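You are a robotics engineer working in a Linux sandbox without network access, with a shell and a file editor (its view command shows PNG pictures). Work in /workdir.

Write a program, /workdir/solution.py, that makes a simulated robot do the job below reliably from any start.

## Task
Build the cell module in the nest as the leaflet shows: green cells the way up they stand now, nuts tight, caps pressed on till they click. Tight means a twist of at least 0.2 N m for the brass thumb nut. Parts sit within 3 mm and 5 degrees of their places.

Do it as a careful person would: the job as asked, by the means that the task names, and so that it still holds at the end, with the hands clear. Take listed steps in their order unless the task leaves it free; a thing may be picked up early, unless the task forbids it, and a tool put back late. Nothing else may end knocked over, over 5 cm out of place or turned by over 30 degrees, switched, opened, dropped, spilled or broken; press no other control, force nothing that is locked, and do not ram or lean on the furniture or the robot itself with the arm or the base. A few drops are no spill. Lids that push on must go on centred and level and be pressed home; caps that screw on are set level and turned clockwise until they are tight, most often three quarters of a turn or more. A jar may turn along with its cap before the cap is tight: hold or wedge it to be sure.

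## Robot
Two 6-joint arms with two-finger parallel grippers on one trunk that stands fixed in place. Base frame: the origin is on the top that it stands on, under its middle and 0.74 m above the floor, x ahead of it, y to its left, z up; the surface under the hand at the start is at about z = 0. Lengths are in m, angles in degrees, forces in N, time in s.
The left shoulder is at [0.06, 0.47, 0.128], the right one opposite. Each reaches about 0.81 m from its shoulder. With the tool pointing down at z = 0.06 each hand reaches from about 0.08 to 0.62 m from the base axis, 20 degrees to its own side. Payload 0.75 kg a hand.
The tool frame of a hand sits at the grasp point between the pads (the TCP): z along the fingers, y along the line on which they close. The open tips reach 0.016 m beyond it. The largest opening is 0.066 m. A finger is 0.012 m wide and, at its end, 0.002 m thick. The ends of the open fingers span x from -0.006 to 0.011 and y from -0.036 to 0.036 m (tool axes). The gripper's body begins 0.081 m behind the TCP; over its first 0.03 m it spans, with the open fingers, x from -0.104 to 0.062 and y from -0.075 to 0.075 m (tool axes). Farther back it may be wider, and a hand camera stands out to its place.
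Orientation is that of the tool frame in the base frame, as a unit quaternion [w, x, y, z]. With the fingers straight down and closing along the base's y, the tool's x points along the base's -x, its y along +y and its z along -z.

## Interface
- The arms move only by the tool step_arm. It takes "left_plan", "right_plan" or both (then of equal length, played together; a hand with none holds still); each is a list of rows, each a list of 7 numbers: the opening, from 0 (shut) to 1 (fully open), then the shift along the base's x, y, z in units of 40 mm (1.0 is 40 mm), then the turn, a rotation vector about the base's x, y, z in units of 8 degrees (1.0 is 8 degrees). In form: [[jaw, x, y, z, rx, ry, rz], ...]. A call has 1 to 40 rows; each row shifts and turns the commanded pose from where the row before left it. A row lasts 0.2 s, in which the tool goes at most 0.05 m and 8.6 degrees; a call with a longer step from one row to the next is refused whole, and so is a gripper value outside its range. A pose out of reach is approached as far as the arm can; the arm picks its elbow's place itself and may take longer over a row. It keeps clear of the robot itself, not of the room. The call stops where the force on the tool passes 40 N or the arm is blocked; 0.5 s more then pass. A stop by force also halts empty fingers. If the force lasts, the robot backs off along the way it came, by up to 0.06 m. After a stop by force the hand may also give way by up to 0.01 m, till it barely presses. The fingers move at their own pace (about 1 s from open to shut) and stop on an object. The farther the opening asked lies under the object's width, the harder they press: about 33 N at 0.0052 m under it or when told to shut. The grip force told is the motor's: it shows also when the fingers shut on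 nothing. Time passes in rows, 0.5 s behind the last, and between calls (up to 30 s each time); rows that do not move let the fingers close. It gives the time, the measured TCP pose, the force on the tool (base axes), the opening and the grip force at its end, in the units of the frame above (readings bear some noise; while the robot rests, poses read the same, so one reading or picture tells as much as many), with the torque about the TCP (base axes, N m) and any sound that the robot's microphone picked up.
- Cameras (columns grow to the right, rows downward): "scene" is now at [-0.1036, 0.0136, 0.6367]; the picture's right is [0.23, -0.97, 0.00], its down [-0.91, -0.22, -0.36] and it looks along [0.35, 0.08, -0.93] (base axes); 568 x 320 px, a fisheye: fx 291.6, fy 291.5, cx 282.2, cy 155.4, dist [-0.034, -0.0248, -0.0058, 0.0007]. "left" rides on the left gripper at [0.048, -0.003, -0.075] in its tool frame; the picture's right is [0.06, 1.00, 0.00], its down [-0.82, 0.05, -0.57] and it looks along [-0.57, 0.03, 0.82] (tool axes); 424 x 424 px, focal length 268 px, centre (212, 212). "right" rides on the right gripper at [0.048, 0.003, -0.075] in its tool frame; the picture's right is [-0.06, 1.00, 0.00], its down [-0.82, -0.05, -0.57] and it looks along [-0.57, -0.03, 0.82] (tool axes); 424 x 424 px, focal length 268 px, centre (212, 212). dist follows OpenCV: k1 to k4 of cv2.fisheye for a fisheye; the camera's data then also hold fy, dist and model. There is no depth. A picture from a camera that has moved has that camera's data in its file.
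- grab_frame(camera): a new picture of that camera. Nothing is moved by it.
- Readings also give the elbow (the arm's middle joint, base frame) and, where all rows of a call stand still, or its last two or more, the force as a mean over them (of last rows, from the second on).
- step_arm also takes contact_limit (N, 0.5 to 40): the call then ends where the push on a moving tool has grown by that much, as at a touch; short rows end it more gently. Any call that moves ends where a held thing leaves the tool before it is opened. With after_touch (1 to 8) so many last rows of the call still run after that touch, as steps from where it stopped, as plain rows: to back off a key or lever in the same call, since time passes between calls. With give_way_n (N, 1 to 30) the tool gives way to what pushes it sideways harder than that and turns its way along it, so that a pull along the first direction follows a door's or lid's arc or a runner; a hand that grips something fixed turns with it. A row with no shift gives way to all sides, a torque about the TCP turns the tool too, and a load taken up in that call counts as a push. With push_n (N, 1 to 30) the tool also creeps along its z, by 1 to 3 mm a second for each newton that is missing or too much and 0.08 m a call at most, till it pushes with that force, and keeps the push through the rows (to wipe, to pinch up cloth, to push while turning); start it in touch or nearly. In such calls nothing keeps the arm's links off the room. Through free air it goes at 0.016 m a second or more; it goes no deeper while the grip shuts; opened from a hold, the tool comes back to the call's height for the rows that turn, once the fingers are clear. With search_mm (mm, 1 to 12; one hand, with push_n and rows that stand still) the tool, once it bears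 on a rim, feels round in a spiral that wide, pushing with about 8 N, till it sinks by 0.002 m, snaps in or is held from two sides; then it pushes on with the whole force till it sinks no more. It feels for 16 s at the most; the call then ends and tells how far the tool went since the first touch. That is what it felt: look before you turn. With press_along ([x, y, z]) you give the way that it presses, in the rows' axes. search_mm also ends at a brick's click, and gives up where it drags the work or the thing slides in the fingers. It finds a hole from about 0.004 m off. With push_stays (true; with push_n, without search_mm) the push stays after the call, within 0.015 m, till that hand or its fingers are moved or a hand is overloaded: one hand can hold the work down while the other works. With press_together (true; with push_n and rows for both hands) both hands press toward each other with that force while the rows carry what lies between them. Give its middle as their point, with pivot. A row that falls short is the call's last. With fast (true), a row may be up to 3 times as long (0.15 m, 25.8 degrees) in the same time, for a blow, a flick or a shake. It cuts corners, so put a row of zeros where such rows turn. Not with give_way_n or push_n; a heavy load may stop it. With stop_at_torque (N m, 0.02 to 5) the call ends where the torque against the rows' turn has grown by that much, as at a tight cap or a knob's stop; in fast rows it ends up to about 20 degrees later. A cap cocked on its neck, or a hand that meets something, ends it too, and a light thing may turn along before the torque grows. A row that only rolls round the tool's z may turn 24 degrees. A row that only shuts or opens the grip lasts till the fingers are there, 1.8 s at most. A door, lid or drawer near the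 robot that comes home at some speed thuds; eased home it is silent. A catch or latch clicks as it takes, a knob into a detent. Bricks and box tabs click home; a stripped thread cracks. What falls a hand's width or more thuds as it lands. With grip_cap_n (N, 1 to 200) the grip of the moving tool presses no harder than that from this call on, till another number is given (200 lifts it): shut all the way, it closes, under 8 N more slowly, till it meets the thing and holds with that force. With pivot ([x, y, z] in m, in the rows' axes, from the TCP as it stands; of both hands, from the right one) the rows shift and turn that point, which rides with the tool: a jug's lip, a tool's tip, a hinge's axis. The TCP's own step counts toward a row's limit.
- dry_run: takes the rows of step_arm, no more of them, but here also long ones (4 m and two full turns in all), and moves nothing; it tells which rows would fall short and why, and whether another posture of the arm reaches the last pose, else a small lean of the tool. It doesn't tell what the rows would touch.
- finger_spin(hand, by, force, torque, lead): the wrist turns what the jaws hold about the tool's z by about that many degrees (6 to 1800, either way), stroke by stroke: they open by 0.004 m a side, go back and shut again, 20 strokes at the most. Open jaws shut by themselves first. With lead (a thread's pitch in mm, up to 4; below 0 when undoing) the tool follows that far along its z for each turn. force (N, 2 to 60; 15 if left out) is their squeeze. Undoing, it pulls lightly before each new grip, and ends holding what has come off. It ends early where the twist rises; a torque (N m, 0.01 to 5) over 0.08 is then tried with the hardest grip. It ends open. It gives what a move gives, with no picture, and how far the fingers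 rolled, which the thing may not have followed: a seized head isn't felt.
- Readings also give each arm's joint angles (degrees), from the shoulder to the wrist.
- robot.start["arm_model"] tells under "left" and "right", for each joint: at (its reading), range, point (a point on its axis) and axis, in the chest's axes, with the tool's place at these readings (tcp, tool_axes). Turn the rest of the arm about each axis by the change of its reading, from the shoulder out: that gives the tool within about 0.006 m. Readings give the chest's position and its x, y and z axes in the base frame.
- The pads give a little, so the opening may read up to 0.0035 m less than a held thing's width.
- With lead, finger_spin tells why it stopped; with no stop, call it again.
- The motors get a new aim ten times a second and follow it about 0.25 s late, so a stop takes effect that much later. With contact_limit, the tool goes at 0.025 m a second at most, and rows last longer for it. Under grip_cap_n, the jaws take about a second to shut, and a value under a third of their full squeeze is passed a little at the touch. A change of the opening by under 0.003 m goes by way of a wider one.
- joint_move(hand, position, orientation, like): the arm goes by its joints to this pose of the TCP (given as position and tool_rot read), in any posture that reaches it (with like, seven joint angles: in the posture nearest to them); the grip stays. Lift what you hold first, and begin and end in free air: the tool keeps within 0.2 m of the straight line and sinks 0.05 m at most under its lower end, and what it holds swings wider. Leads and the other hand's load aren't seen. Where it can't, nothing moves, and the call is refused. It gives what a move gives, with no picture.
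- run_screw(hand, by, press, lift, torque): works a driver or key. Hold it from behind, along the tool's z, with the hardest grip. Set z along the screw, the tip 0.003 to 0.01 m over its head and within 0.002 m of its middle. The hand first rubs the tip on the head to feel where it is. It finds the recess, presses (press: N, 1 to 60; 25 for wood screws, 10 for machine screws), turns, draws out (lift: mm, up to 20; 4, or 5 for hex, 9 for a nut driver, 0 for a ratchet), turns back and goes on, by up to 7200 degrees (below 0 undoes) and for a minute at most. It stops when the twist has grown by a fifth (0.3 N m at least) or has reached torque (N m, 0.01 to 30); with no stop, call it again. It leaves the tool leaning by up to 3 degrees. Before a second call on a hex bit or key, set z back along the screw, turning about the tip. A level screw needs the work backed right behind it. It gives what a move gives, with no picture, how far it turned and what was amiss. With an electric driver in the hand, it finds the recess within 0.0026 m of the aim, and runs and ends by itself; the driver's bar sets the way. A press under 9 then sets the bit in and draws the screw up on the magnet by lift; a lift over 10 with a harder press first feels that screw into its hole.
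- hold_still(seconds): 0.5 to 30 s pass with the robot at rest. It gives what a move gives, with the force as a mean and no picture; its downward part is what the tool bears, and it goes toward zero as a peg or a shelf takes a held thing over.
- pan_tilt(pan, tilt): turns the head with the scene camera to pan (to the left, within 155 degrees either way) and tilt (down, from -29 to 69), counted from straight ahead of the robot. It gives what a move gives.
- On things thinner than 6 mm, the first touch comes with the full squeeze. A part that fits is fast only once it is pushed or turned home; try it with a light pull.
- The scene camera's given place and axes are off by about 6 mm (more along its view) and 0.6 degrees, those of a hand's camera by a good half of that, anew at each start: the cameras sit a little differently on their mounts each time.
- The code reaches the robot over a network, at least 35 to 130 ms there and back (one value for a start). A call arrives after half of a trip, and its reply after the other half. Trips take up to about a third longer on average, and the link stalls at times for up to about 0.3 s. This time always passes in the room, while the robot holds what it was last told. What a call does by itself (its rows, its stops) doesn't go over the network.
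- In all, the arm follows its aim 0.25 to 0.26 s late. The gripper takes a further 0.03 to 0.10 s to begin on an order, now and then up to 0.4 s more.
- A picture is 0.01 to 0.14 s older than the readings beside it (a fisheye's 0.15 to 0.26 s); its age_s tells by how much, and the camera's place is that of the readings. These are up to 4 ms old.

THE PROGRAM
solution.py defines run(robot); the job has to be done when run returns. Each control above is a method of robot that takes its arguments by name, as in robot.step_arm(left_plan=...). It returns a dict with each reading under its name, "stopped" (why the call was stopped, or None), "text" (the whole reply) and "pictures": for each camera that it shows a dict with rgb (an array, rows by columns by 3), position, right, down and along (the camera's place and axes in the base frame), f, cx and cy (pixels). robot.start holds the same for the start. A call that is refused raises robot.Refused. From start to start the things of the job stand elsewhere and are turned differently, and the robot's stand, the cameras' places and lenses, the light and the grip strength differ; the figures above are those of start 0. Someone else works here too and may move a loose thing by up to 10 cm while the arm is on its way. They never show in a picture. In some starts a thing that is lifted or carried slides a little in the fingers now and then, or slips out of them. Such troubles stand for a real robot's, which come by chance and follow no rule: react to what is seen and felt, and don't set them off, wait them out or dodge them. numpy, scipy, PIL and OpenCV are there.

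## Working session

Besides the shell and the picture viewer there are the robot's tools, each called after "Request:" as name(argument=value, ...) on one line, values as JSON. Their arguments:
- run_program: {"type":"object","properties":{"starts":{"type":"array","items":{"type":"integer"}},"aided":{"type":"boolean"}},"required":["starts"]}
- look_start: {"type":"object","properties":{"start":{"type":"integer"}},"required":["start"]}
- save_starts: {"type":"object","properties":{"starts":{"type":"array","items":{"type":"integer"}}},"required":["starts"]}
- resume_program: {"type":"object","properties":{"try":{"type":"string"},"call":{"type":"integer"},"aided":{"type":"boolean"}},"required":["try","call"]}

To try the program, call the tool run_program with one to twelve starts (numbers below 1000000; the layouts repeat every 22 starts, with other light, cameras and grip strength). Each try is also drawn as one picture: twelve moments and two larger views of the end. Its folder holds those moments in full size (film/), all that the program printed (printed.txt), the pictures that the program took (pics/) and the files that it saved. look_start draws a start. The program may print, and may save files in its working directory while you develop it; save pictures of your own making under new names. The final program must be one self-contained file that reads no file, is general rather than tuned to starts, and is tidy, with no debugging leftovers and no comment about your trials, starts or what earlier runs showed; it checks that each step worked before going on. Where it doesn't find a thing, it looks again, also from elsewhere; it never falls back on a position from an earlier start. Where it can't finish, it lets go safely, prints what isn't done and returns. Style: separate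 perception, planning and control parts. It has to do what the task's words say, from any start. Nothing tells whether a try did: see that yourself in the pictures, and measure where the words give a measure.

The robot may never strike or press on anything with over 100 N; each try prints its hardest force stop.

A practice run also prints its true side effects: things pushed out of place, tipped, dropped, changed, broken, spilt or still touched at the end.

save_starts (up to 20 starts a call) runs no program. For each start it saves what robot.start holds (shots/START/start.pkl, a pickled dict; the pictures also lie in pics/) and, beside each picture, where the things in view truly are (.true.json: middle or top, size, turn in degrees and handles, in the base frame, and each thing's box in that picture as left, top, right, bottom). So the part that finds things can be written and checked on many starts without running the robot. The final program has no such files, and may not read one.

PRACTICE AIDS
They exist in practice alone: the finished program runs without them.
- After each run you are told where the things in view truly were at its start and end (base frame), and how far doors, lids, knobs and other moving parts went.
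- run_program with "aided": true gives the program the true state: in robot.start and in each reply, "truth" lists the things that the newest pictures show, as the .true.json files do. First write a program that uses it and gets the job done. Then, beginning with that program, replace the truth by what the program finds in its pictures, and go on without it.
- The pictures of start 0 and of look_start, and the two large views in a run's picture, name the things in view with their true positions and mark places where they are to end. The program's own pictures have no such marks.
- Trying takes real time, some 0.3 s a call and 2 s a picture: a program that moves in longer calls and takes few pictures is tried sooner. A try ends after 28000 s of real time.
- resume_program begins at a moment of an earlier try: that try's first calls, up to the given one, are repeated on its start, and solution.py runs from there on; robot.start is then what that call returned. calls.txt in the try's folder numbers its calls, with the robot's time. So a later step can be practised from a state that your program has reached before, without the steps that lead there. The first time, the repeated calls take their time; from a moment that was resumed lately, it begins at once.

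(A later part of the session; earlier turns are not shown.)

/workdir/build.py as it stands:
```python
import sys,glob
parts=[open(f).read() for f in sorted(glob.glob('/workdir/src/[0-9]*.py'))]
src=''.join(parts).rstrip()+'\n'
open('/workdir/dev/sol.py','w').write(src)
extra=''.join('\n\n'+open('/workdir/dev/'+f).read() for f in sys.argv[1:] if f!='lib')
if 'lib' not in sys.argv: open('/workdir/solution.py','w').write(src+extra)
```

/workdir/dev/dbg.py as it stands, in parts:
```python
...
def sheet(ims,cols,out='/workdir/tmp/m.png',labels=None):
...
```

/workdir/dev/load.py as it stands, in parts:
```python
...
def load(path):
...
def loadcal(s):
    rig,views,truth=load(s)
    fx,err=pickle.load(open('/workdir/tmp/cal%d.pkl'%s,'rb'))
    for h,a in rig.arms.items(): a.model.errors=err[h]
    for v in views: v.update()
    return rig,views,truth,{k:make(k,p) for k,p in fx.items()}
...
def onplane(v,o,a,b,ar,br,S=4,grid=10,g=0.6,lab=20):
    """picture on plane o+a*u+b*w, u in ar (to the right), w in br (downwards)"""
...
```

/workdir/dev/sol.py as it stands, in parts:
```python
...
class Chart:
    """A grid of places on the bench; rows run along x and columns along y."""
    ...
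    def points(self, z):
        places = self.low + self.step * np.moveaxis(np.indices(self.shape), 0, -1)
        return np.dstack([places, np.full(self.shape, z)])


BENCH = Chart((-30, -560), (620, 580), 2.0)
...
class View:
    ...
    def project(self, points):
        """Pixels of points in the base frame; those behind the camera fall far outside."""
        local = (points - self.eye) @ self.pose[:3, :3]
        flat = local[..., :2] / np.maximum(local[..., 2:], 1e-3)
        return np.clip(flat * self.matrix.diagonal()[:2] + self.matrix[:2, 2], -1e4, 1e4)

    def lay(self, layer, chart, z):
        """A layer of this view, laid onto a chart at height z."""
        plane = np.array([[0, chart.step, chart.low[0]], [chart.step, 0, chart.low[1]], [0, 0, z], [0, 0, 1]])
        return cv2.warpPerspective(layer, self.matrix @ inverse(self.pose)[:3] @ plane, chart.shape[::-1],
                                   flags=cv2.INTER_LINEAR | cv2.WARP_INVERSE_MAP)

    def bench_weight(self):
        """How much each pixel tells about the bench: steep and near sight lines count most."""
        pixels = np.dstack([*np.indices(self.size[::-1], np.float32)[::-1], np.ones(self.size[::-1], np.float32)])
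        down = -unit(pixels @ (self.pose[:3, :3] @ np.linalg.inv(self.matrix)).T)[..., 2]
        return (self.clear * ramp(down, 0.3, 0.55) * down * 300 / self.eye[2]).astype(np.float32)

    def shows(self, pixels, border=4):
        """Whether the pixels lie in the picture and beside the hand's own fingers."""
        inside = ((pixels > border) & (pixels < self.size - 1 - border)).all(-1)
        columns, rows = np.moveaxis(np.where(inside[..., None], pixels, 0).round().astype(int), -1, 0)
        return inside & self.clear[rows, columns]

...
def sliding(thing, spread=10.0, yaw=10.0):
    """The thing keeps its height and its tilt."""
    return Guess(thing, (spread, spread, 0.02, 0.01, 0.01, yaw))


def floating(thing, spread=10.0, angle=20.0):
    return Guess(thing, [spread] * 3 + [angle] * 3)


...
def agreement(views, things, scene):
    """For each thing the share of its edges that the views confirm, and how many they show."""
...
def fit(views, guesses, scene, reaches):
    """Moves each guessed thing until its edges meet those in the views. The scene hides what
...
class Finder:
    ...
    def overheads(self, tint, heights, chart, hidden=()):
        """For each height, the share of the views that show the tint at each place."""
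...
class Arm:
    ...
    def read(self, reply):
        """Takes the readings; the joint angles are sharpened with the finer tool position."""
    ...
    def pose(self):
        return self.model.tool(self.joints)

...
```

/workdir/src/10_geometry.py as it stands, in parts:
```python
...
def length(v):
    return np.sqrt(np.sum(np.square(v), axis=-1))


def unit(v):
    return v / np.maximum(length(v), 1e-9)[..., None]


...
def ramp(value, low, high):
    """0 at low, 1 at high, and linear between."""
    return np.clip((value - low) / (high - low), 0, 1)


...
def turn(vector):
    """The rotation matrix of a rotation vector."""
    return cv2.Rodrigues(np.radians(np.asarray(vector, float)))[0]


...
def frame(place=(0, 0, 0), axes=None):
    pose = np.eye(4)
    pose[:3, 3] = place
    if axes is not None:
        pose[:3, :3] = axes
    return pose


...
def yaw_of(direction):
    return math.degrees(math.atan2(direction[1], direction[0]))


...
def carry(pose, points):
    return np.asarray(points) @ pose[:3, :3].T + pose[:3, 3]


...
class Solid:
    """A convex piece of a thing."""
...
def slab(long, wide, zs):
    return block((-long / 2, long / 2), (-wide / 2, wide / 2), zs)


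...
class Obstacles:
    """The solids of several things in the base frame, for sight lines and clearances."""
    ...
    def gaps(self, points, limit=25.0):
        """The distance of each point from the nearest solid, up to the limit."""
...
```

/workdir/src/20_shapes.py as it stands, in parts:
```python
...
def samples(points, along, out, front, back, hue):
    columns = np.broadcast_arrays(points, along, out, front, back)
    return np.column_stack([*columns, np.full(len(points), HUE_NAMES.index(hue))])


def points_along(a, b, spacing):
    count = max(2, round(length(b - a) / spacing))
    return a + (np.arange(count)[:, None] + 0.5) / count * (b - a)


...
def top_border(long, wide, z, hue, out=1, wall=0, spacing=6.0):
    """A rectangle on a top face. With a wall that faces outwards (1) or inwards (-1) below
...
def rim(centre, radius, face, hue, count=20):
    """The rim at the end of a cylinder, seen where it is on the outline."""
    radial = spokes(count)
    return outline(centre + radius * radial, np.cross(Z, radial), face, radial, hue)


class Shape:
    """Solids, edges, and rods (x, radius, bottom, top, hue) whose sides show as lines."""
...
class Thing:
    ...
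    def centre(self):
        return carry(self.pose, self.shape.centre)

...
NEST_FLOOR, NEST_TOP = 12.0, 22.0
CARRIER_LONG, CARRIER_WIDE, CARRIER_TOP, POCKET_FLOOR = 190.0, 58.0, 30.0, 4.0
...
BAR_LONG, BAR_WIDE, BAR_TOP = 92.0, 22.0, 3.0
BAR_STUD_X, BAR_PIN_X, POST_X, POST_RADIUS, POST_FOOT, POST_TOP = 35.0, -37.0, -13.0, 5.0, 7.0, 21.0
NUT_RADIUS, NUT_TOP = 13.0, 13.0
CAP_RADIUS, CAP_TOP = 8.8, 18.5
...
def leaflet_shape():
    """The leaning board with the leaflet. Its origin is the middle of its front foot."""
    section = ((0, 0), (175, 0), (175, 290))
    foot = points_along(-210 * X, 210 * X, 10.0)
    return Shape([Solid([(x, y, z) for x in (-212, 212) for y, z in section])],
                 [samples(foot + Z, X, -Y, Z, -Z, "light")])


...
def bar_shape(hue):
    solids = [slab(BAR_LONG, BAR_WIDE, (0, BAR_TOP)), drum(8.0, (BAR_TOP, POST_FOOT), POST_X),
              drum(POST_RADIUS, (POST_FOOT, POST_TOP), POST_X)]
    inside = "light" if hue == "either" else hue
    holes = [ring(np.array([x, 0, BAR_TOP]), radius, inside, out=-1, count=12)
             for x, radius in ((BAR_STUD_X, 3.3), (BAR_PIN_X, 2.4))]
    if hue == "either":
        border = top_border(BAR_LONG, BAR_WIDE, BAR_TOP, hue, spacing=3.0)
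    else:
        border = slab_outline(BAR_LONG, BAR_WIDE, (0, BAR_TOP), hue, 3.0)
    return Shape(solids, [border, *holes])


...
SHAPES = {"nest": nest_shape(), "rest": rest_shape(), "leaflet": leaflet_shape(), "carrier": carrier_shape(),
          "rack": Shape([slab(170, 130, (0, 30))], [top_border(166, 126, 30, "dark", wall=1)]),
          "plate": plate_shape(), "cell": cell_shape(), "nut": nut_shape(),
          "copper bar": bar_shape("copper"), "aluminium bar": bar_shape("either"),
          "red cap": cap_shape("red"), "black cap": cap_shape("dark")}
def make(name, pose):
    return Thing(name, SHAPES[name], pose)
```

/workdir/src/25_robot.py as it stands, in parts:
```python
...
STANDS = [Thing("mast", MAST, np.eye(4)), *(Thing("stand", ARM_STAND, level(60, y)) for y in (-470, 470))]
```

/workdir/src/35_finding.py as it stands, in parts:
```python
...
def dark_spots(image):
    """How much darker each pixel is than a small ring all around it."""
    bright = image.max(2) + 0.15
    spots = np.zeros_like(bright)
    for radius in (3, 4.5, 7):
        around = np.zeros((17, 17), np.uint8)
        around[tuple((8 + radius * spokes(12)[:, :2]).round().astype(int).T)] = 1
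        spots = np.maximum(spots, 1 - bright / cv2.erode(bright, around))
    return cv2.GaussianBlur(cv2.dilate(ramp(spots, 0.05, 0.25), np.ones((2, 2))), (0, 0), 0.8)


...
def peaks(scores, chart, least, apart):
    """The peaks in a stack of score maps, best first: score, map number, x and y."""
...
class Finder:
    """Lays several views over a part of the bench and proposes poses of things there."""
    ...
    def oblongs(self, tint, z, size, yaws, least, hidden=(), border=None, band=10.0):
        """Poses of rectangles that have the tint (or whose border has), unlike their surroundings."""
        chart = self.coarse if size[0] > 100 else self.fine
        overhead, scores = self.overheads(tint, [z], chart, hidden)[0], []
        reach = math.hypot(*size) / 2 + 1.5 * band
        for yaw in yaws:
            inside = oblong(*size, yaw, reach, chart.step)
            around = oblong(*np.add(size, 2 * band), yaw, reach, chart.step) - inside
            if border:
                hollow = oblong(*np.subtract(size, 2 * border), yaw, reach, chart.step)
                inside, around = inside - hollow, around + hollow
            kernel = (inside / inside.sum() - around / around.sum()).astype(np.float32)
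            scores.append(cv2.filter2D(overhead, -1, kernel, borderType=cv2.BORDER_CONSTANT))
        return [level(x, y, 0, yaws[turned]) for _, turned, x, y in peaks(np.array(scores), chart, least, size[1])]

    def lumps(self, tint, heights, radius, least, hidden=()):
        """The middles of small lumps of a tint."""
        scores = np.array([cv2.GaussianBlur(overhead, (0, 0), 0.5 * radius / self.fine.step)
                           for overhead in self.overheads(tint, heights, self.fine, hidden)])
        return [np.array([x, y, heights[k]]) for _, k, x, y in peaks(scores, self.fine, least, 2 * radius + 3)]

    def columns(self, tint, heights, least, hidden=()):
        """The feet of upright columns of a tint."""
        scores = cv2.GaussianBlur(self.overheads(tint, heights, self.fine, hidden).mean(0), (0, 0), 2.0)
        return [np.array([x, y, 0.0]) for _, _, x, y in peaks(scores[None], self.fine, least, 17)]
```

View /workdir/tmp/m.png

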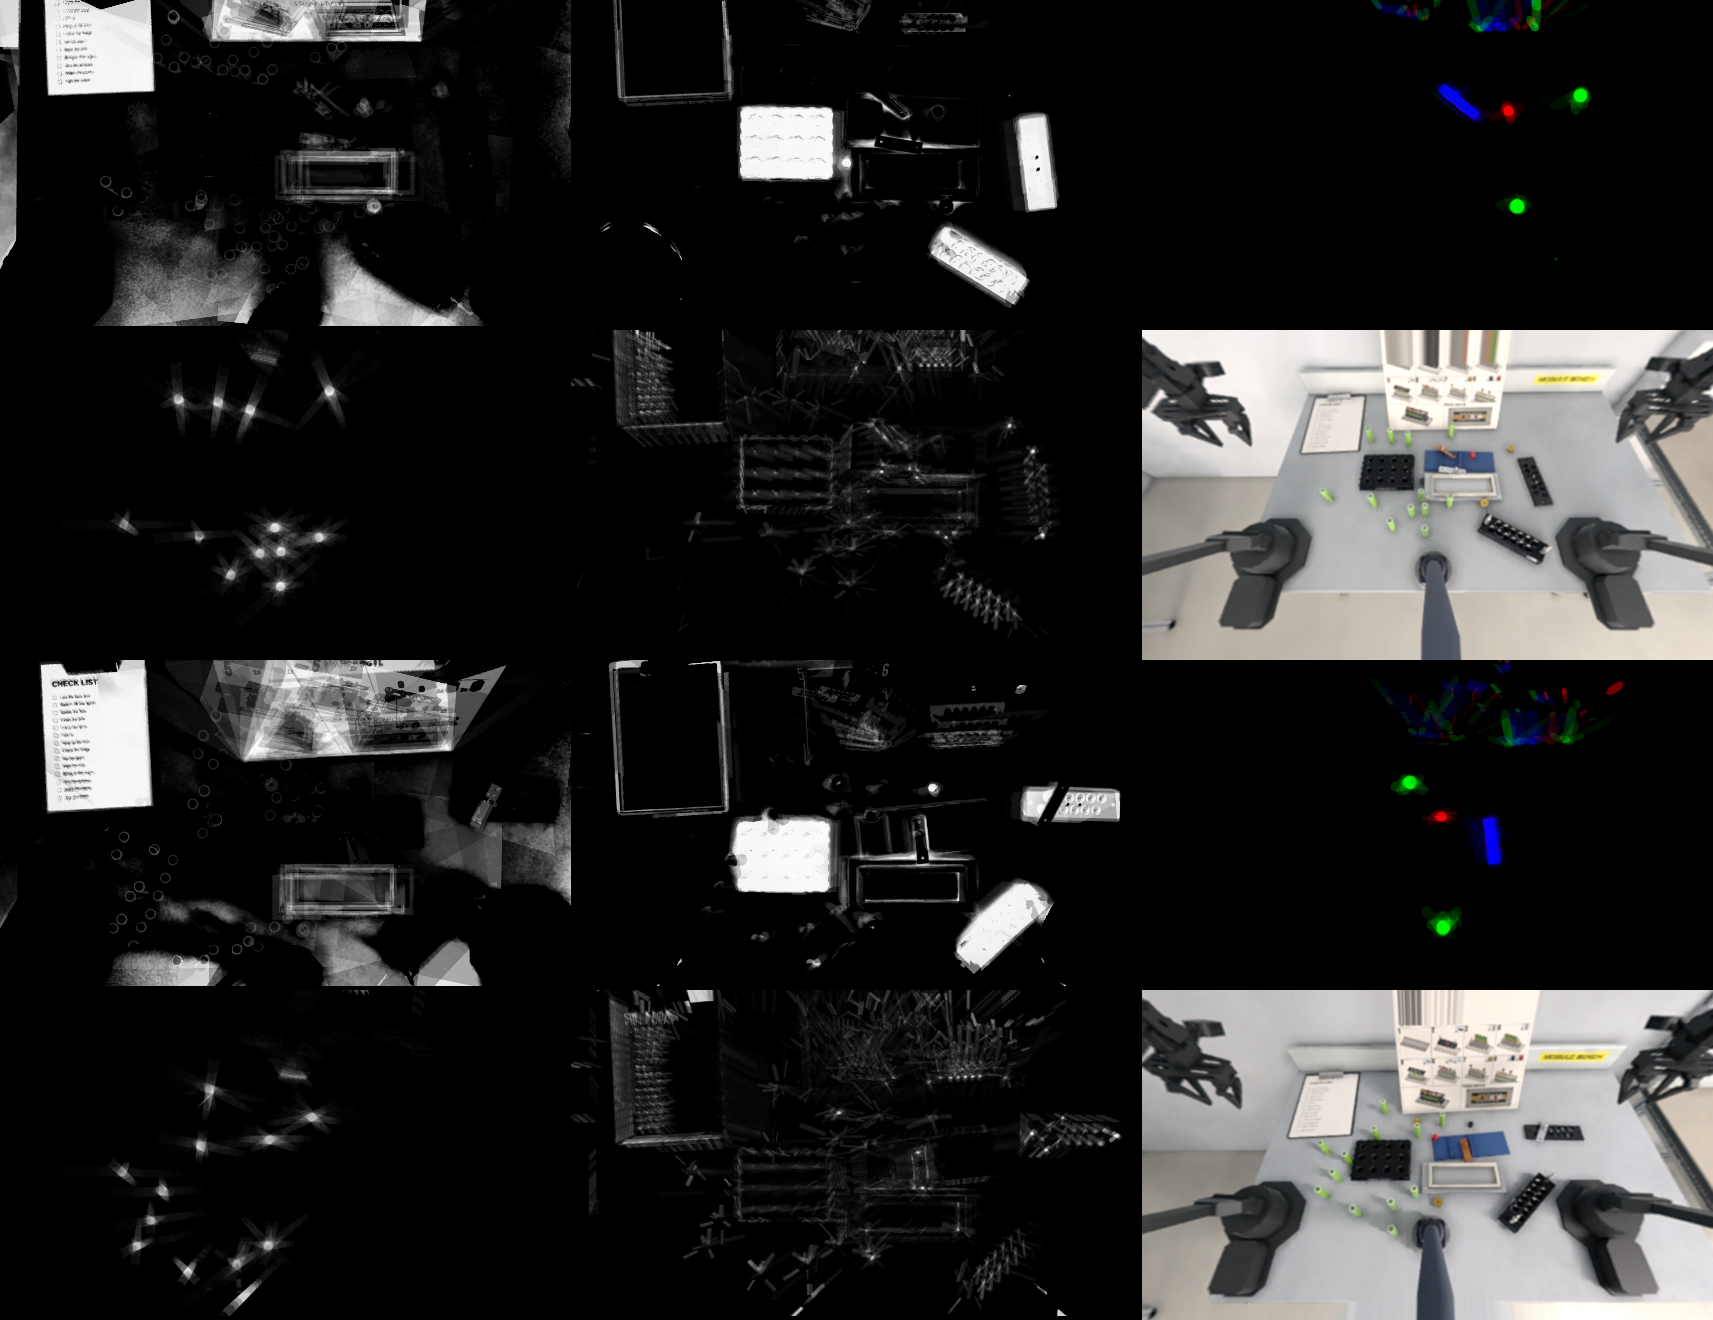

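```bash
cd /workdir/dev && cat > m1.py <<'E'
from load import *
ims=[]
rig,views,truth,fx=loadcal(15)
n=fx['nest'].pose[:3,3]; c=n+[60,245,0]; print(c)
for k in (1,2,7,13):
    ims.append(onplane(views[k],c+Z*30,-Y,-X,(-115,115),(-95,95),S=2.6,g=0.45))
rig,views,truth,fx=loadcal(0)
c=fx['rest'].pose[:3,3]
ims.append(onplane(views[8],c+Z*14,-Y,-X,(-135,95),(-95,95),S=2.6,g=0.6))
ims.append(onplane(views[14],c+Z*14,-Y,-X,(-135,95),(-95,95),S=2.6,g=0.6))
sheet(ims,3)
E
python m1.py
```

```text
[332.44 140.71  -0.  ]
```

View /workdir/tmp/m.png

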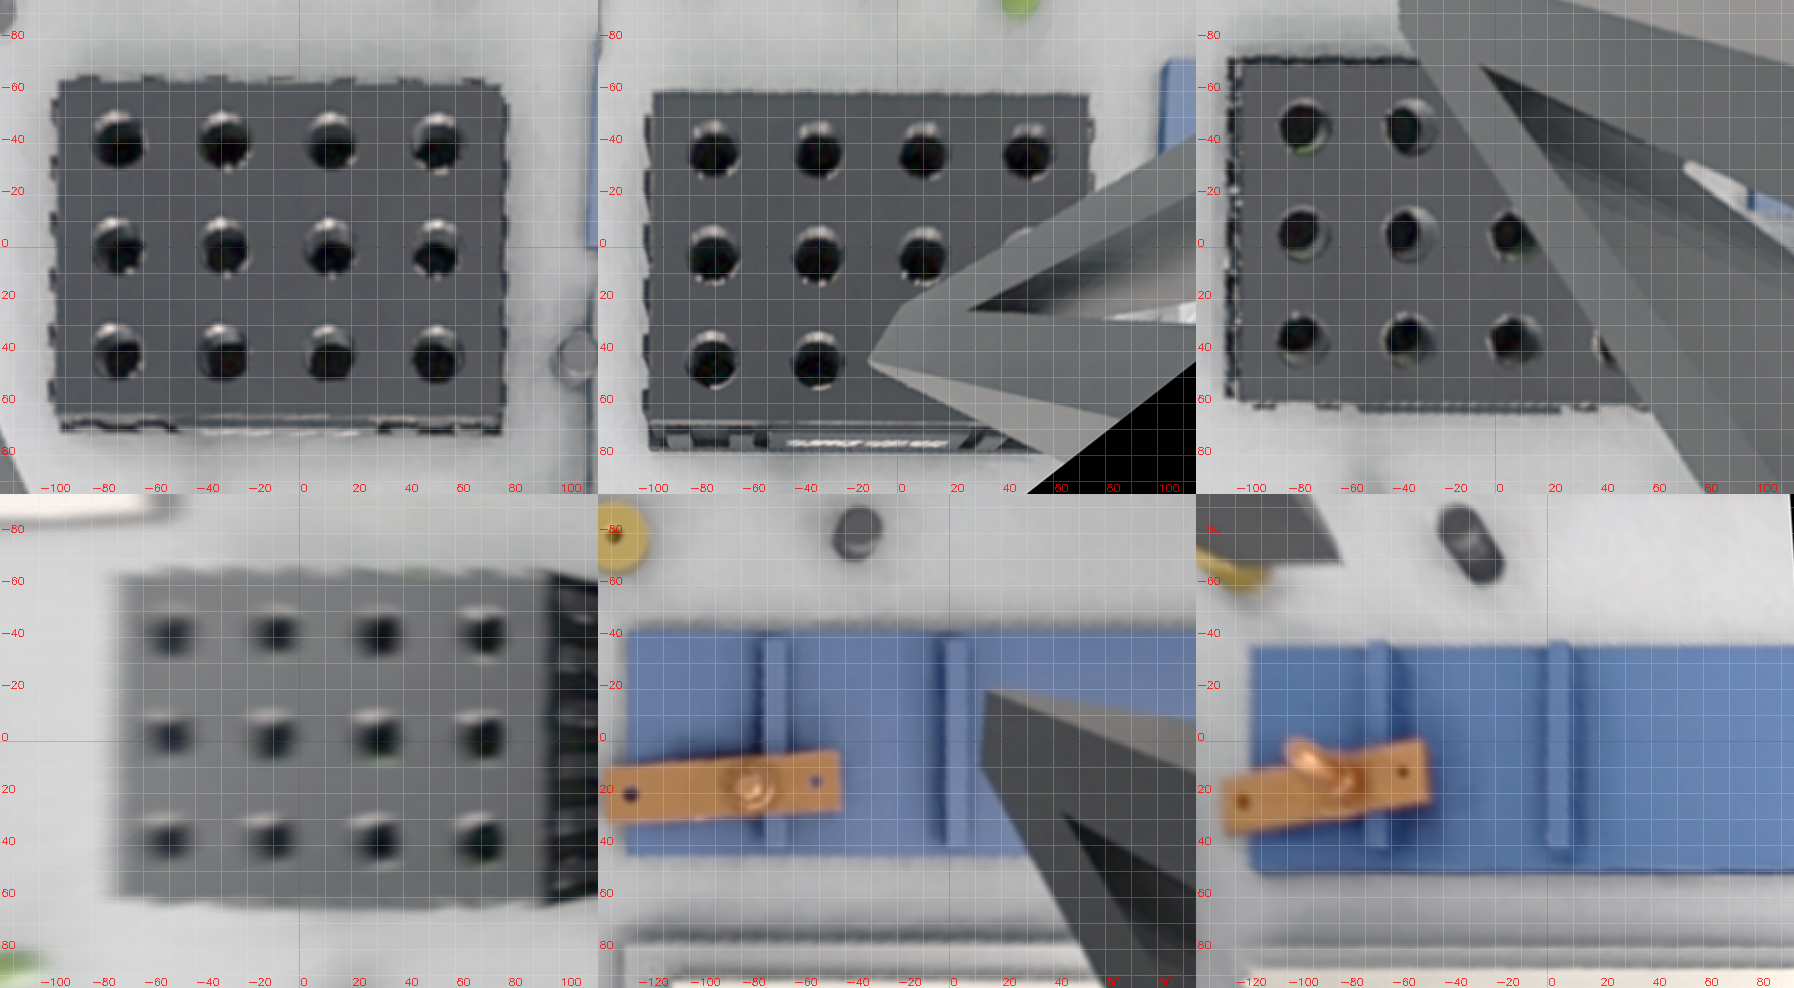

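```bash
cd /workdir/dev && cat > m2.py <<'E'
from load import *
def best_z(views,c,half,zs):
    C=Chart(c[:2]-half,c[:2]+half,1.0); out=[]
    L=[]
    for v in views:
        g=np.log(v.image.mean(2)+.05); g=g-cv2.GaussianBlur(g,(0,0),4); w=v.bench_weight(); L.append(np.dstack([g*w,w]).astype(np.float32))
    for z in zs:
        S=sum(v.lay(l,C,z) for v,l in zip(views,L)); out.append((S[...,0]/(S[...,1]+.1)).var())
    return zs[int(np.argmax(out))]
ims=[]
for s in (15,0,5,14,3,12):
    rig,views,truth,fx=loadcal(s)
    n=fx['nest'].pose[:3,3]; c=n+[60,250,0]
    z=best_z(views[1:],c,np.array([50,60]),np.arange(20,56,1.))
    r=[s,z]
    for t in truth:
        if 'black' in t['name']: r+=[t['name'][6:],t['tilt'],best_z(views[1:],np.array(t['centre'])*1000,np.array([20,20]),np.arange(2,40,1.))]
    print(r)
    C=Chart(c[:2]-100,c[:2]+100,0.4); S=sum(v.lay(np.dstack([v.image*(w:=v.bench_weight()**3)[...,None],w]).astype(np.float32),C,z) for v in views[1:])
    im=(np.clip((S[...,:3]/(S[...,3:]+1e-6))[::-1,::-1,::-1]*.62,0,1)**.5*255).astype(np.uint8).copy()
    for k in range(0,500,25): cv2.line(im,(k,0),(k,8 if k%125 else 16),(0,0,255)); cv2.line(im,(0,k),(8 if k%125 else 16,k),(0,0,255))
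    ims.append(im)
sheet(ims[:3],3)
E
python m2.py
```

```text
[15, np.float64(20.0), 'cell carrier', 0, np.float64(29.0), 'top plate', 0, np.float64(10.0)]
[0, np.float64(20.0), 'cell carrier', 0, np.float64(29.0), 'top plate', 0, np.float64(9.0)]
[5, np.float64(20.0), 'cell carrier', 0, np.float64(28.0), 'top plate', 0, np.float64(9.0)]
[14, np.float64(20.0), 'cell carrier', 0, np.float64(28.0), 'top plate', 0, np.float64(9.0)]
[3, np.float64(20.0), 'cell carrier', 0, np.float64(28.0), 'top plate', 0, np.float64(5.0)]
[12, np.float64(20.0), 'cell carrier', 0, np.float64(29.0), 'top plate', 0, np.float64(15.0)]
```

View /workdir/tmp/m.png

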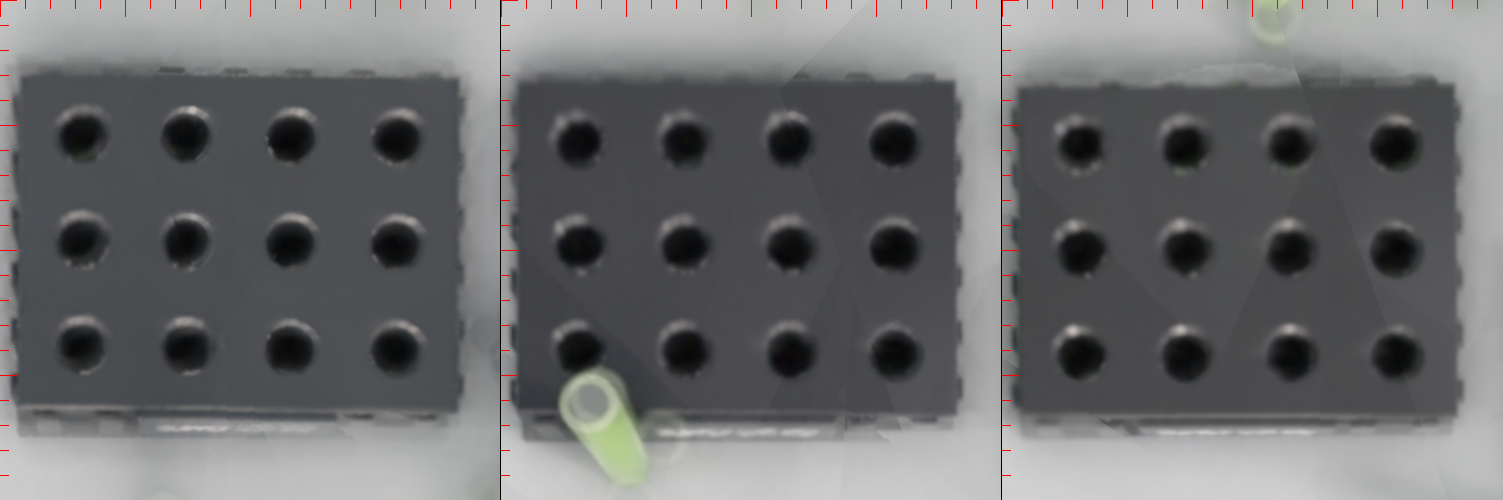

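```bash
cd /workdir/dev && sed -i 's/np.arange(20,56,1.)/np.arange(8,30,1.)/; s/for s in (15,0,5,14,3,12)/for s in (15,0,5,14)/' m2.py && python m2.py && cd .. && python - <<'E'
s=open('src/20_shapes.py').read()
s=s.replace('''Shape([slab(170, 130, (0, 30))], [top_border(166, 126, 30, "dark", wall=1)]),''','''Shape([slab(180, 137, (0, 21))], [top_border(176, 133, 21, "dark", wall=1)]),''')
s=s.replace('''    section = ((0, 0), (175, 0), (175, 290))
    foot = points_along(-210 * X, 210 * X, 10.0)
    return Shape([Solid([(x, y, z) for x in (-212, 212) for y, z in section])],
                 [samples(foot + Z, X, -Y, Z, -Z, "light")])''','''    slope = np.array([0, 0.51, 0.86])
    foot = samples(points_along(-210 * X, 210 * X, 10.0) + Z, X, -Y, Z, -Z, "light")
    sides = [samples(side * 210 * X + points_along(0 * slope, 60 * slope, 4.0), slope, side * X, Z, -Z, "light")
             for side in (-1, 1)]
    corners = [side * 212 * X + corner for side in (-1, 1) for corner in (0 * Y, 175 * Y, 340 * slope)]
    return Shape([Solid(corners)], [foot, *sides])''')
open('src/20_shapes.py','w').write(s)
E
```

```text
[15, np.float64(20.0), 'cell carrier', 0, np.float64(29.0), 'top plate', 0, np.float64(10.0)]
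[0, np.float64(20.0), 'cell carrier', 0, np.float64(29.0), 'top plate', 0, np.float64(9.0)]
[5, np.float64(20.0), 'cell carrier', 0, np.float64(28.0), 'top plate', 0, np.float64(9.0)]
[14, np.float64(20.0), 'cell carrier', 0, np.float64(28.0), 'top plate', 0, np.float64(9.0)]
```

```bash
cd /workdir && python - <<'E'
s=open('src/35_finding.py').read()
s=s.replace('''        spots = np.maximum(spots, 1 - bright / cv2.erode(bright, around))''','''        darkest, brightest = cv2.erode(bright, around), cv2.dilate(bright, around)
        spots = np.maximum(spots, (1 - bright / darkest) * ramp(darkest, 0.55, 0.7) * ramp(darkest / brightest, 0.6, 0.8))''')
s=s.replace("borderType=cv2.BORDER_CONSTANT","borderType=cv2.BORDER_REPLICATE")
s=s.replace("peaks(np.array(scores), chart, least, size[1])]","peaks(np.array(scores), chart, least, size[1])[:6]]")
s+='''def about_middle(name, middle, axes):
    return frame(middle - axes @ SHAPES[name].centre, axes)


def on_its_side(yaw):
    return turn(Z * yaw) @ turn(Y * 90)


def bar_poses(stud_hole, pin_hole):
    """The poses of a bar with its holes at these points."""
    along = unit(stud_hole - pin_hole)
    across = unit(np.cross(Z, along))
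    flat = np.column_stack([along, across, np.cross(along, across)])
    middle = np.array([(BAR_STUD_X + BAR_PIN_X) / 2, 0, BAR_TOP - 1])
    return [frame((stud_hole + pin_hole) / 2, flat @ turn(X * roll)) @ frame(-middle)
            for roll in (0, -35, 35, -70, 70, -105, 105, 180)]


def proposals(finder, name, known):
    """Where a thing may be: a list of places, each a list of the poses that it may have there."""
    def hiding(*names):
        return [thing for thing in known if thing.name in ("leaflet", *names)]

    if name in ("nest", "rest", "rack", "leaflet"):
        tint, z, size, options = {"nest": ("cream", NEST_TOP, (212, 80), {"border": 10}),
                                  "rest": ("blue", 6, (250, 90), {}), "rack": ("dark", 15, (178, 136), {}),
                                  "leaflet": ("paper", 0, (420, 32), {"band": 20})}[name]
        poses = finder.oblongs(tint, z, size, np.arange(-120, -59, 3.0), 0.12, **options)
        return [[pose @ frame(-16 * Y * (name == "leaflet"))] for pose in poses]
    if name in ("carrier", "plate"):
        poses = finder.oblongs("dark", SHAPES[name].centre[2], (CARRIER_LONG, CARRIER_WIDE),
                               np.arange(0, 180, 4.0), 0.3, hiding("rack", "carrier", "plate"))
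        return [[pose] for pose in poses]
    if name == "cell":
        upright = finder.columns("green", (15, 33, 43, 53), 0.25, hiding("cell"))
        lying = [(pose, z) for z in (9, 24) for pose in
                 finder.oblongs("green", z, (62, 16), np.arange(0, 180, 15.0), 0.4, hiding("cell"), band=5)]
        return [[frame(foot)] for foot in upright] + [
            [about_middle(name, pose[:3, 3] + Z * z, on_its_side(yaw_of(pose[:3, 0]) + end)) for end in (0, 180)]
            for pose, z in lying]
    if name.endswith("bar"):
        spots = finder.lumps("spot", np.arange(2, 40, 2.5), 1.5, 0.12, hiding("cell", "nut"))
        pairs = [(a, b) for a, b in itertools.combinations(spots, 2)
                 if abs(length(a - b) - (BAR_STUD_X - BAR_PIN_X)) < 4]
        return [bar_poses(a, b) + bar_poses(b, a) for a, b in pairs[:12]]
    tint, radius = {"nut": ("brass", NUT_RADIUS), "red cap": ("red", CAP_RADIUS), "black cap": ("dark", CAP_RADIUS)}[name]
    middles = finder.lumps(tint, np.arange(7, 44, 4.0), radius, 0.4, hiding("rack", "carrier", "plate") if tint == "dark" else hiding())
    ways_up = [np.eye(3), *(on_its_side(yaw) for yaw in range(0, 180, 30))]
    return [[about_middle(name, middle, axes) for axes in ways_up] for middle in middles[:8]]


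def nearest_views(views, point, count=7):
    showing = [view for view in views if view.shows(view.project(point))]
    return sorted(showing, key=lambda view: length(view.eye - point))[:count]


def best_fit(views, name, poses, known):
    """Fits a thing from several poses; gives the best agreement and the thing as it fits there."""
    things = [make(name, pose) for pose in poses]
    views = nearest_views(views, things[0].centre)
    fixture = name in ("nest", "rest", "rack", "leaflet")
    guesses = [sliding(thing) if fixture else floating(thing, 4, 15) for thing in things]
    fit(views, guesses, known, (8, 5, 4, 3, 2, 2))
    shares, seen = agreement(views, things, known)
    scores = shares * seen / (seen + 10)
    return scores.max(), things[scores.argmax()]


def recognise(finder, name, known):
    """The things of a name that the views show besides the known ones, best first."""
    fits = [best_fit(finder.views, name, poses, known) for poses in proposals(finder, name, known)]
    found = []
    for score, thing in sorted(fits, key=lambda entry: -entry[0]):
        others = Obstacles([*known, *found])
        thing.score = score
        if others.gaps(carry(thing.pose, thing.shape.centre + Z * 0.3 * thing.shape.centre[2])[None])[0] > -2:
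            found.append(thing)
    return found


'''
open('src/35_finding.py','w').write(s)
s=open('src/20_shapes.py').read()
s=s.replace('''    return Shape(solids, [border, *holes])''','''    post = rim(np.array([POST_X, 0, POST_TOP - 0.7]), POST_RADIUS, Z, "either", 12)
    return Shape(solids, [border, post, *holes], [(POST_X, POST_RADIUS, POST_FOOT + 1, POST_TOP - 2, "either")])''')
open('src/20_shapes.py','w').write(s)
E
python build.py lib; cd dev; cat > f2.py <<'E'
from load import *
TN={'carrier':'carrier','plate':'plate','cell':'green','copper bar':'copper','aluminium bar':'alumin'}
for s in map(int,sys.argv[1:]):
    rig,views,truth,fx=loadcal(s); t=time.time()
    known=[*STANDS,*fx.values()]; hv=views[1:]
    F=Finder(hv); out=[]
    r=fx['rest'].pose[:3,3]
    for name,n in (('leaflet',1),('rack',1),('carrier',1),('plate',1),('cell',12),('nut',2),('red cap',1),('copper bar',1),('aluminium bar',1),('black cap',1)):
        t0=time.time()
        f=recognise(Finder(views,Chart(r[:2]+(60,-400),r[:2]+(260,400),2)) if name=='leaflet' else F,name,known); known+=f[:n]
        sc=[x.score for x in f]; txt='%s %.2f|%.2f'%(name[:5],sc[min(n,len(sc))-1] if sc else 0,sc[n] if len(sc)>n else 0)
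        if len(f)<n: txt+=' FEW%d'%len(f)
        if name=='leaflet' and f: txt+=' %s'%(f[0].pose[:2,3]-fx['nest'].pose[:2,3]).round()
        if name in TN and f:
            T=np.array([u['centre'] for u in truth if TN[name] in u['name']])*1000
            c=np.array([carry(x.pose,(x.shape.corners.min(0)+x.shape.corners.max(0))/2) for x in f[:n]])
            e=length(c[:,None]-T).min(1).max()
            if e>7: txt+=' ERR%.0f'%e
        if name.endswith(('bar','cap')) and f: txt+=' t%.0f'%f[0].tilt
        out.append(txt)
    print(s,'%.0fs'%(time.time()-t),'; '.join(out),flush=True)
    pickle.dump([(k.name,k.pose) for k in known[3:]],open('../tmp/found%d.pkl'%s,'wb'))
E
cat > par.sh <<'E'
#!/bin/bash
export OMP_NUM_THREADS=1 OPENBLAS_NUM_THREADS=1
python $1 0 1 2 3 4 5 6 7 8 9 > ../tmp/o1 2>&1 & python $1 10 11 12 13 14 15 16 17 18 19 > ../tmp/o2 2>&1; wait; cat ../tmp/o1 ../tmp/o2
E
chmod +x par.sh; ./par.sh f2.py
```

```text
0 44s leafl 0.83|0.00 [260. -37.]; rack 0.40|0.11; carri 0.46|0.28 ERR341; plate 0.41|0.00 ERR328; cell 0.54|0.19; nut 0.66|0.00; red c 0.66|0.00 t4; coppe 0.89|0.47 ERR19 t171; alumi 0.82|0.80 ERR371 t9; black 0.82|0.39 t1
1 36s leafl 0.80|0.00 [264. -89.]; rack 0.31|0.15; carri 0.51|0.24 ERR328; plate 0.30|0.00 ERR329; cell 0.54|0.21; nut 0.72|0.00; red c 0.68|0.00 t3; coppe 0.90|0.59 ERR19 t177; alumi 0.88|0.82 t9; black 0.46|0.43 t70
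2 50s leafl 0.53|0.00 [282. -45.]; rack 0.53|0.19; carri 0.73|0.45; plate 0.79|0.00; cell 0.61|0.22; nut 0.59|0.00; red c 0.71|0.00 t10; coppe 0.90|0.70 ERR19 t178; alumi 0.85|0.84 ERR124 t2; black 0.87|0.46 t2
3 44s leafl 0.61|0.00 [260. -32.]; rack 0.48|0.12; carri 0.86|0.55; plate 0.91|0.00; cell 0.45|0.21; nut 0.69|0.00; red c 0.68|0.00 t3; coppe 0.92|0.79 ERR19 t175; alumi 0.89|0.88 ERR200 t0; black 0.85|0.42 t3
4 47s leafl 0.72|0.00 [ 285. -100.]; rack 0.39|0.10; carri 0.91|0.57; plate 0.96|0.00; cell 0.58|0.25; nut 0.71|0.00; red c 0.61|0.14 t4; coppe 0.92|0.92 ERR251 t179; alumi 0.90|0.89 t2; black 0.78|0.48 t89
5 49s leafl 0.61|0.00 [279. -43.]; rack 0.52|0.10; carri 0.91|0.50; plate 0.70|0.00; cell 0.60|0.32 ERR8; nut 0.62|0.00; red c 0.54|0.00 t2; coppe 0.82|0.18 t7; alumi 0.76|0.71 ERR315 t6; black 0.69|0.40 t5
6 54s leafl 0.52|0.00 [268. -35.]; rack 0.43|0.09; carri 0.80|0.54; plate 0.85|0.00; cell 0.55|0.23; nut 0.69|0.00; red c 0.74|0.00 t4; coppe 0.81|0.59 ERR19 t173; alumi 0.89|0.65 t7; black 0.67|0.43 t96
7 43s leafl 0.67|0.00 [270. -53.]; rack 0.34|0.12; carri 0.47|0.45 ERR232; plate 0.32|0.00 ERR217; cell 0.56|0.23; nut 0.66|0.00; red c 0.71|0.00 t5; coppe 0.45|0.21 ERR285 t10; alumi 0.87|0.52 t11; black 0.45|0.44 t75
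8 52s leafl 0.48|0.00 [234. -25.]; rack 0.50|0.11; carri 0.89|0.54; plate 0.90|0.00; cell 0.48|0.28; nut 0.47|0.00; red c 0.63|0.00 t2; coppe 0.89|0.24 ERR20 t156; alumi 0.74|0.74 t0; black 0.82|0.45 t3
9 52s leafl 0.58|0.00 [ 266. -125.]; rack 0.44|0.18; carri 0.80|0.51; plate 0.71|0.47; cell 0.53|0.31; nut 0.71|0.00; red c 0.70|0.00 t2; coppe 0.80|0.29 ERR18 t172; alumi 0.82|0.70 t1; black 0.79|0.46 t3
10 40s leafl 0.42|0.00 [273. -14.]; rack 0.46|0.10; carri 0.39|0.23 ERR243; plate 0.22|0.00 ERR229; cell 0.52|0.20; nut 0.57|0.00; red c 0.67|0.00 t6; coppe 0.89|0.87 ERR19 t172; alumi 0.84|0.64 ERR254 t7; black 0.48|0.44 t71
11 47s leafl 0.43|0.00 [270. -93.]; rack 0.55|0.13; carri 0.68|0.44 ERR7; plate 0.79|0.00; cell 0.34|0.23 ERR10; nut 0.65|0.00; red c 0.55|0.00 t4; coppe 0.82|0.21 ERR18 t167; alumi 0.90|0.82 ERR8 t1; black 0.73|0.42 t3
12 50s leafl 0.67|0.00 [286.   1.]; rack 0.42|0.06; carri 0.88|0.36; plate 0.73|0.00; cell 0.46|0.20; nut 0.68|0.00; red c 0.60|0.11 t4; coppe 0.84|0.81 t19; alumi 0.81|0.80 t4; black 0.78|0.41 t3
13 49s leafl 0.57|0.00 [282.  27.]; rack 0.38|0.14; carri 0.54|0.34 ERR287; plate 0.27|0.19 ERR285; cell 0.65|0.21; nut 0.67|0.00; red c 0.70|0.00 t2; coppe 0.84|0.84 t14; alumi 0.85|0.85 ERR213 t9; black 0.83|0.45 t3
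14 44s leafl 0.44|0.00 [ 257. -111.]; rack 0.47|0.12; carri 0.81|0.46; plate 0.76|0.00; cell 0.57|0.23; nut 0.65|0.00; red c 0.44|0.00 t91; coppe 0.82|0.32 ERR18 t154; alumi 0.83|0.77 t1; black 0.84|0.45 t3
15 58s leafl 0.51|0.00 [267.  52.]; rack 0.61|0.11; carri 0.91|0.45; plate 0.84|0.00; cell 0.56|0.18; nut 0.74|0.00; red c 0.84|0.00 t1; coppe 0.63|0.39 ERR95 t2; alumi 0.88|0.56 t2; black 0.63|0.42 t3
16 63s leafl 0.70|0.00 [280. -35.]; rack 0.54|0.35; carri 0.90|0.45 ERR7; plate 0.87|0.00; cell 0.64|0.36; nut 0.67|0.00; red c 0.67|0.00 t5; coppe 0.86|0.86 ERR18 t168; alumi 0.85|0.79 t0; black 0.86|0.35 t1
17 55s leafl 0.55|0.00 [264. -18.]; rack 0.48|0.10; carri 0.66|0.46; plate 0.63|0.00 ERR8; cell 0.60|0.21; nut 0.58|0.00; red c 0.67|0.00 t4; coppe 0.89|0.89 ERR19 t174; alumi 0.78|0.72 ERR89 t3; black 0.87|0.36 t3
18 48s leafl 0.73|0.00 [254.  -0.]; rack 0.35|0.10; carri 0.87|0.48; plate 0.94|0.00; cell 0.48|0.30; nut 0.65|0.00; red c 0.72|0.00 t5; coppe 0.89|0.34 ERR19 t177; alumi 0.86|0.84 t0; black 0.81|0.55 t3
19 42s leafl 0.45|0.00 [264. -16.]; rack 0.25|0.10; carri 0.50|0.36 ERR42; plate 0.83|0.24; cell 0.53|0.53 ERR27; nut 0.50|0.00; red c 0.81|0.00 t2; coppe 0.90|0.41 ERR20 t174; alumi 0.85|0.78 ERR278 t4; black 0.83|0.42 t2
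```

```bash
cd /workdir/dev; export OMP_NUM_THREADS=1; python -m cProfile -s tottime f2.py 0 | head -32; cat > f3.py <<'E'
from load import *
for s in map(int,sys.argv[1:]):
    rig,views,truth,fx=loadcal(s)
    known=[make(*k) for k in pickle.load(open('../tmp/found%d.pkl'%s,'rb'))]
    F=Finder(views[1:]); hs=np.arange(2,40,2.5)
    sc=np.array([cv2.GaussianBlur(o,(0,0),.4) for o in F.overheads('spot',hs,BENCH,[k for k in known if k.name in('leaflet','cell','nut')])])
    P=peaks(sc,BENCH,.1,6); out=[]
    for v,k,x,y in P[:16]:
        tag=''
        for u in truth:
            if 'busbar' in u['name']:
                d=turn(Z*u['yaw'])[:2,0]; c=np.array(u['centre'][:2])*1000
                if min(length(c+36*d-(x,y)),length(c-36*d-(x,y)))<11: tag=u['name'][0].upper()
        out.append('%s%d'%(tag,100*v))
    print(s,len(P),' '.join(out),flush=True)
E
./par.sh f3.py
```

```text
0 59s leafl 0.83|0.00 [260. -37.]; rack 0.40|0.11; carri 0.46|0.28 ERR341; plate 0.41|0.00 ERR328; cell 0.54|0.19; nut 0.66|0.00; red c 0.66|0.00 t4; coppe 0.89|0.47 ERR19 t171; alumi 0.82|0.80 ERR371 t9; black 0.82|0.39 t1
         9104975 function calls (9090267 primitive calls) in 61.680 seconds

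   Ordered by: internal time

   ncalls  tottime  percall  cumtime  percall filename:lineno(function)
     1441    6.076    0.004    6.076    0.004 {warpPerspective}
      156    4.668    0.030    4.668    0.030 {filter2D}
     9095    3.869    0.000    3.869    0.000 {remap}
   254981    3.070    0.000    3.070    0.000 {method 'reduce' of 'numpy.ufunc' objects}
    48950    2.851    0.000    2.851    0.000 {Rodrigues}
     3038    2.618    0.001    4.191    0.001 sol.py:143(hide)
    20930    2.538    0.000   17.076    0.001 sol.py:254(edges)
     3038    2.247    0.001    8.296    0.003 sol.py:655(find_edges)
   160918    2.044    0.000    2.778    0.000 _stride_tricks_impl.py:340(_broadcast_to)
     3038    2.035    0.001   26.751    0.009 sol.py:639(edges_of)
   179764    1.312    0.000    3.964    0.000 sol.py:24(length)
     6153    1.295    0.000    1.295    0.000 {method 'at' of 'numpy.ufunc' objects}
    12124    1.176    0.000    5.208    0.000 sol.py:662(<genexpr>)
    21632    1.171    0.000    1.550    0.000 sol.py:600(project)
   430342    0.950    0.000    0.950    0.000 {built-in method numpy.array}
    61070    0.903    0.000    1.149    0.000 _shape_base_impl.py:628(column_stack)
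    70227    0.897    0.000    3.133    0.000 sol.py:28(unit)
    40025    0.870    0.000    1.958    0.000 sol.py:194(points_along)
   237330    0.815    0.000    2.962    0.000 fromnumeric.py:69(_wrapreduction)
     3038    0.812    0.000   40.365    0.013 sol.py:700(__init__)
     3103    0.780    0.000   12.318    0.004 {built-in method builtins.sum}
    81083    0.740    0.000    1.650    0.000 sol.py:80(inverse)
    85519    0.719    0.000    0.744    0.000 sol.py:84(carry)
     6146    0.695    0.000    0.695    0.000 {built-in method numpy._core._multiarray_umath.c_einsum}
   236972    0.624    0.000    3.655    0.000 fromnumeric.py:2338(sum)
     3115    0.615    0.000    2.197    0.001 sol.py:135(__init__)
0 40 A84 C81 A80 C77 50 45 A45 44 41 40 39 38 38 37 36 36
1 40 C88 A82 A75 73 73 73 71 71 68 C68 56 56 54 54 53 53
2 40 C82 A82 C75 A72 56 48 43 42 41 39 38 38 37 37 37 37
3 40 C88 C78 A77 A76 63 60 60 59 59 59 58 58 57 57 56 55
4 40 A87 C82 A81 56 56 52 51 50 50 49 49 48 46 45 44 44
5 40 A82 A79 C77 C59 58 57 A56 45 45 43 43 42 39 39 38 38
6 40 C88 A83 C76 A75 52 48 48 48 47 45 44 42 42 42 41 41
7 40 A80 A77 48 48 48 47 47 A44 44 42 40 39 39 38 37 37
8 40 A83 C67 A67 C52 46 35 35 34 33 32 A32 31 31 31 31 30
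9 40 C83 A79 C78 A70 69 66 63 58 52 51 51 50 49 48 46 46
10 40 A83 A78 C75 C75 65 A46 46 45 43 42 A41 41 41 A39 38 37
11 40 C88 A79 70 C65 A64 61 59 55 52 51 49 46 46 45 44 43
12 40 A83 C83 A81 C75 70 68 56 55 55 53 53 49 48 47 46 45
13 40 A85 C76 68 A67 C66 60 49 48 36 36 35 C32 32 A29 A24 24
14 40 A79 C73 A73 C70 65 64 63 61 61 60 58 57 57 48 47 46
15 40 A89 76 A73 63 62 59 57 52 52 50 49 49 48 48 48 47
16 40 A84 C84 A76 C71 39 34 34 34 34 33 31 C29 26 26 25 C24
17 40 C85 C71 63 51 50 49 49 48 36 C35 34 34 34 33 33 C33
18 40 C89 A85 C80 A79 70 70 70 70 70 69 69 69 65 61 60 57
19 40 A87 C82 C81 79 77 76 A74 74 72 64 61 59 59 58 58 58
```

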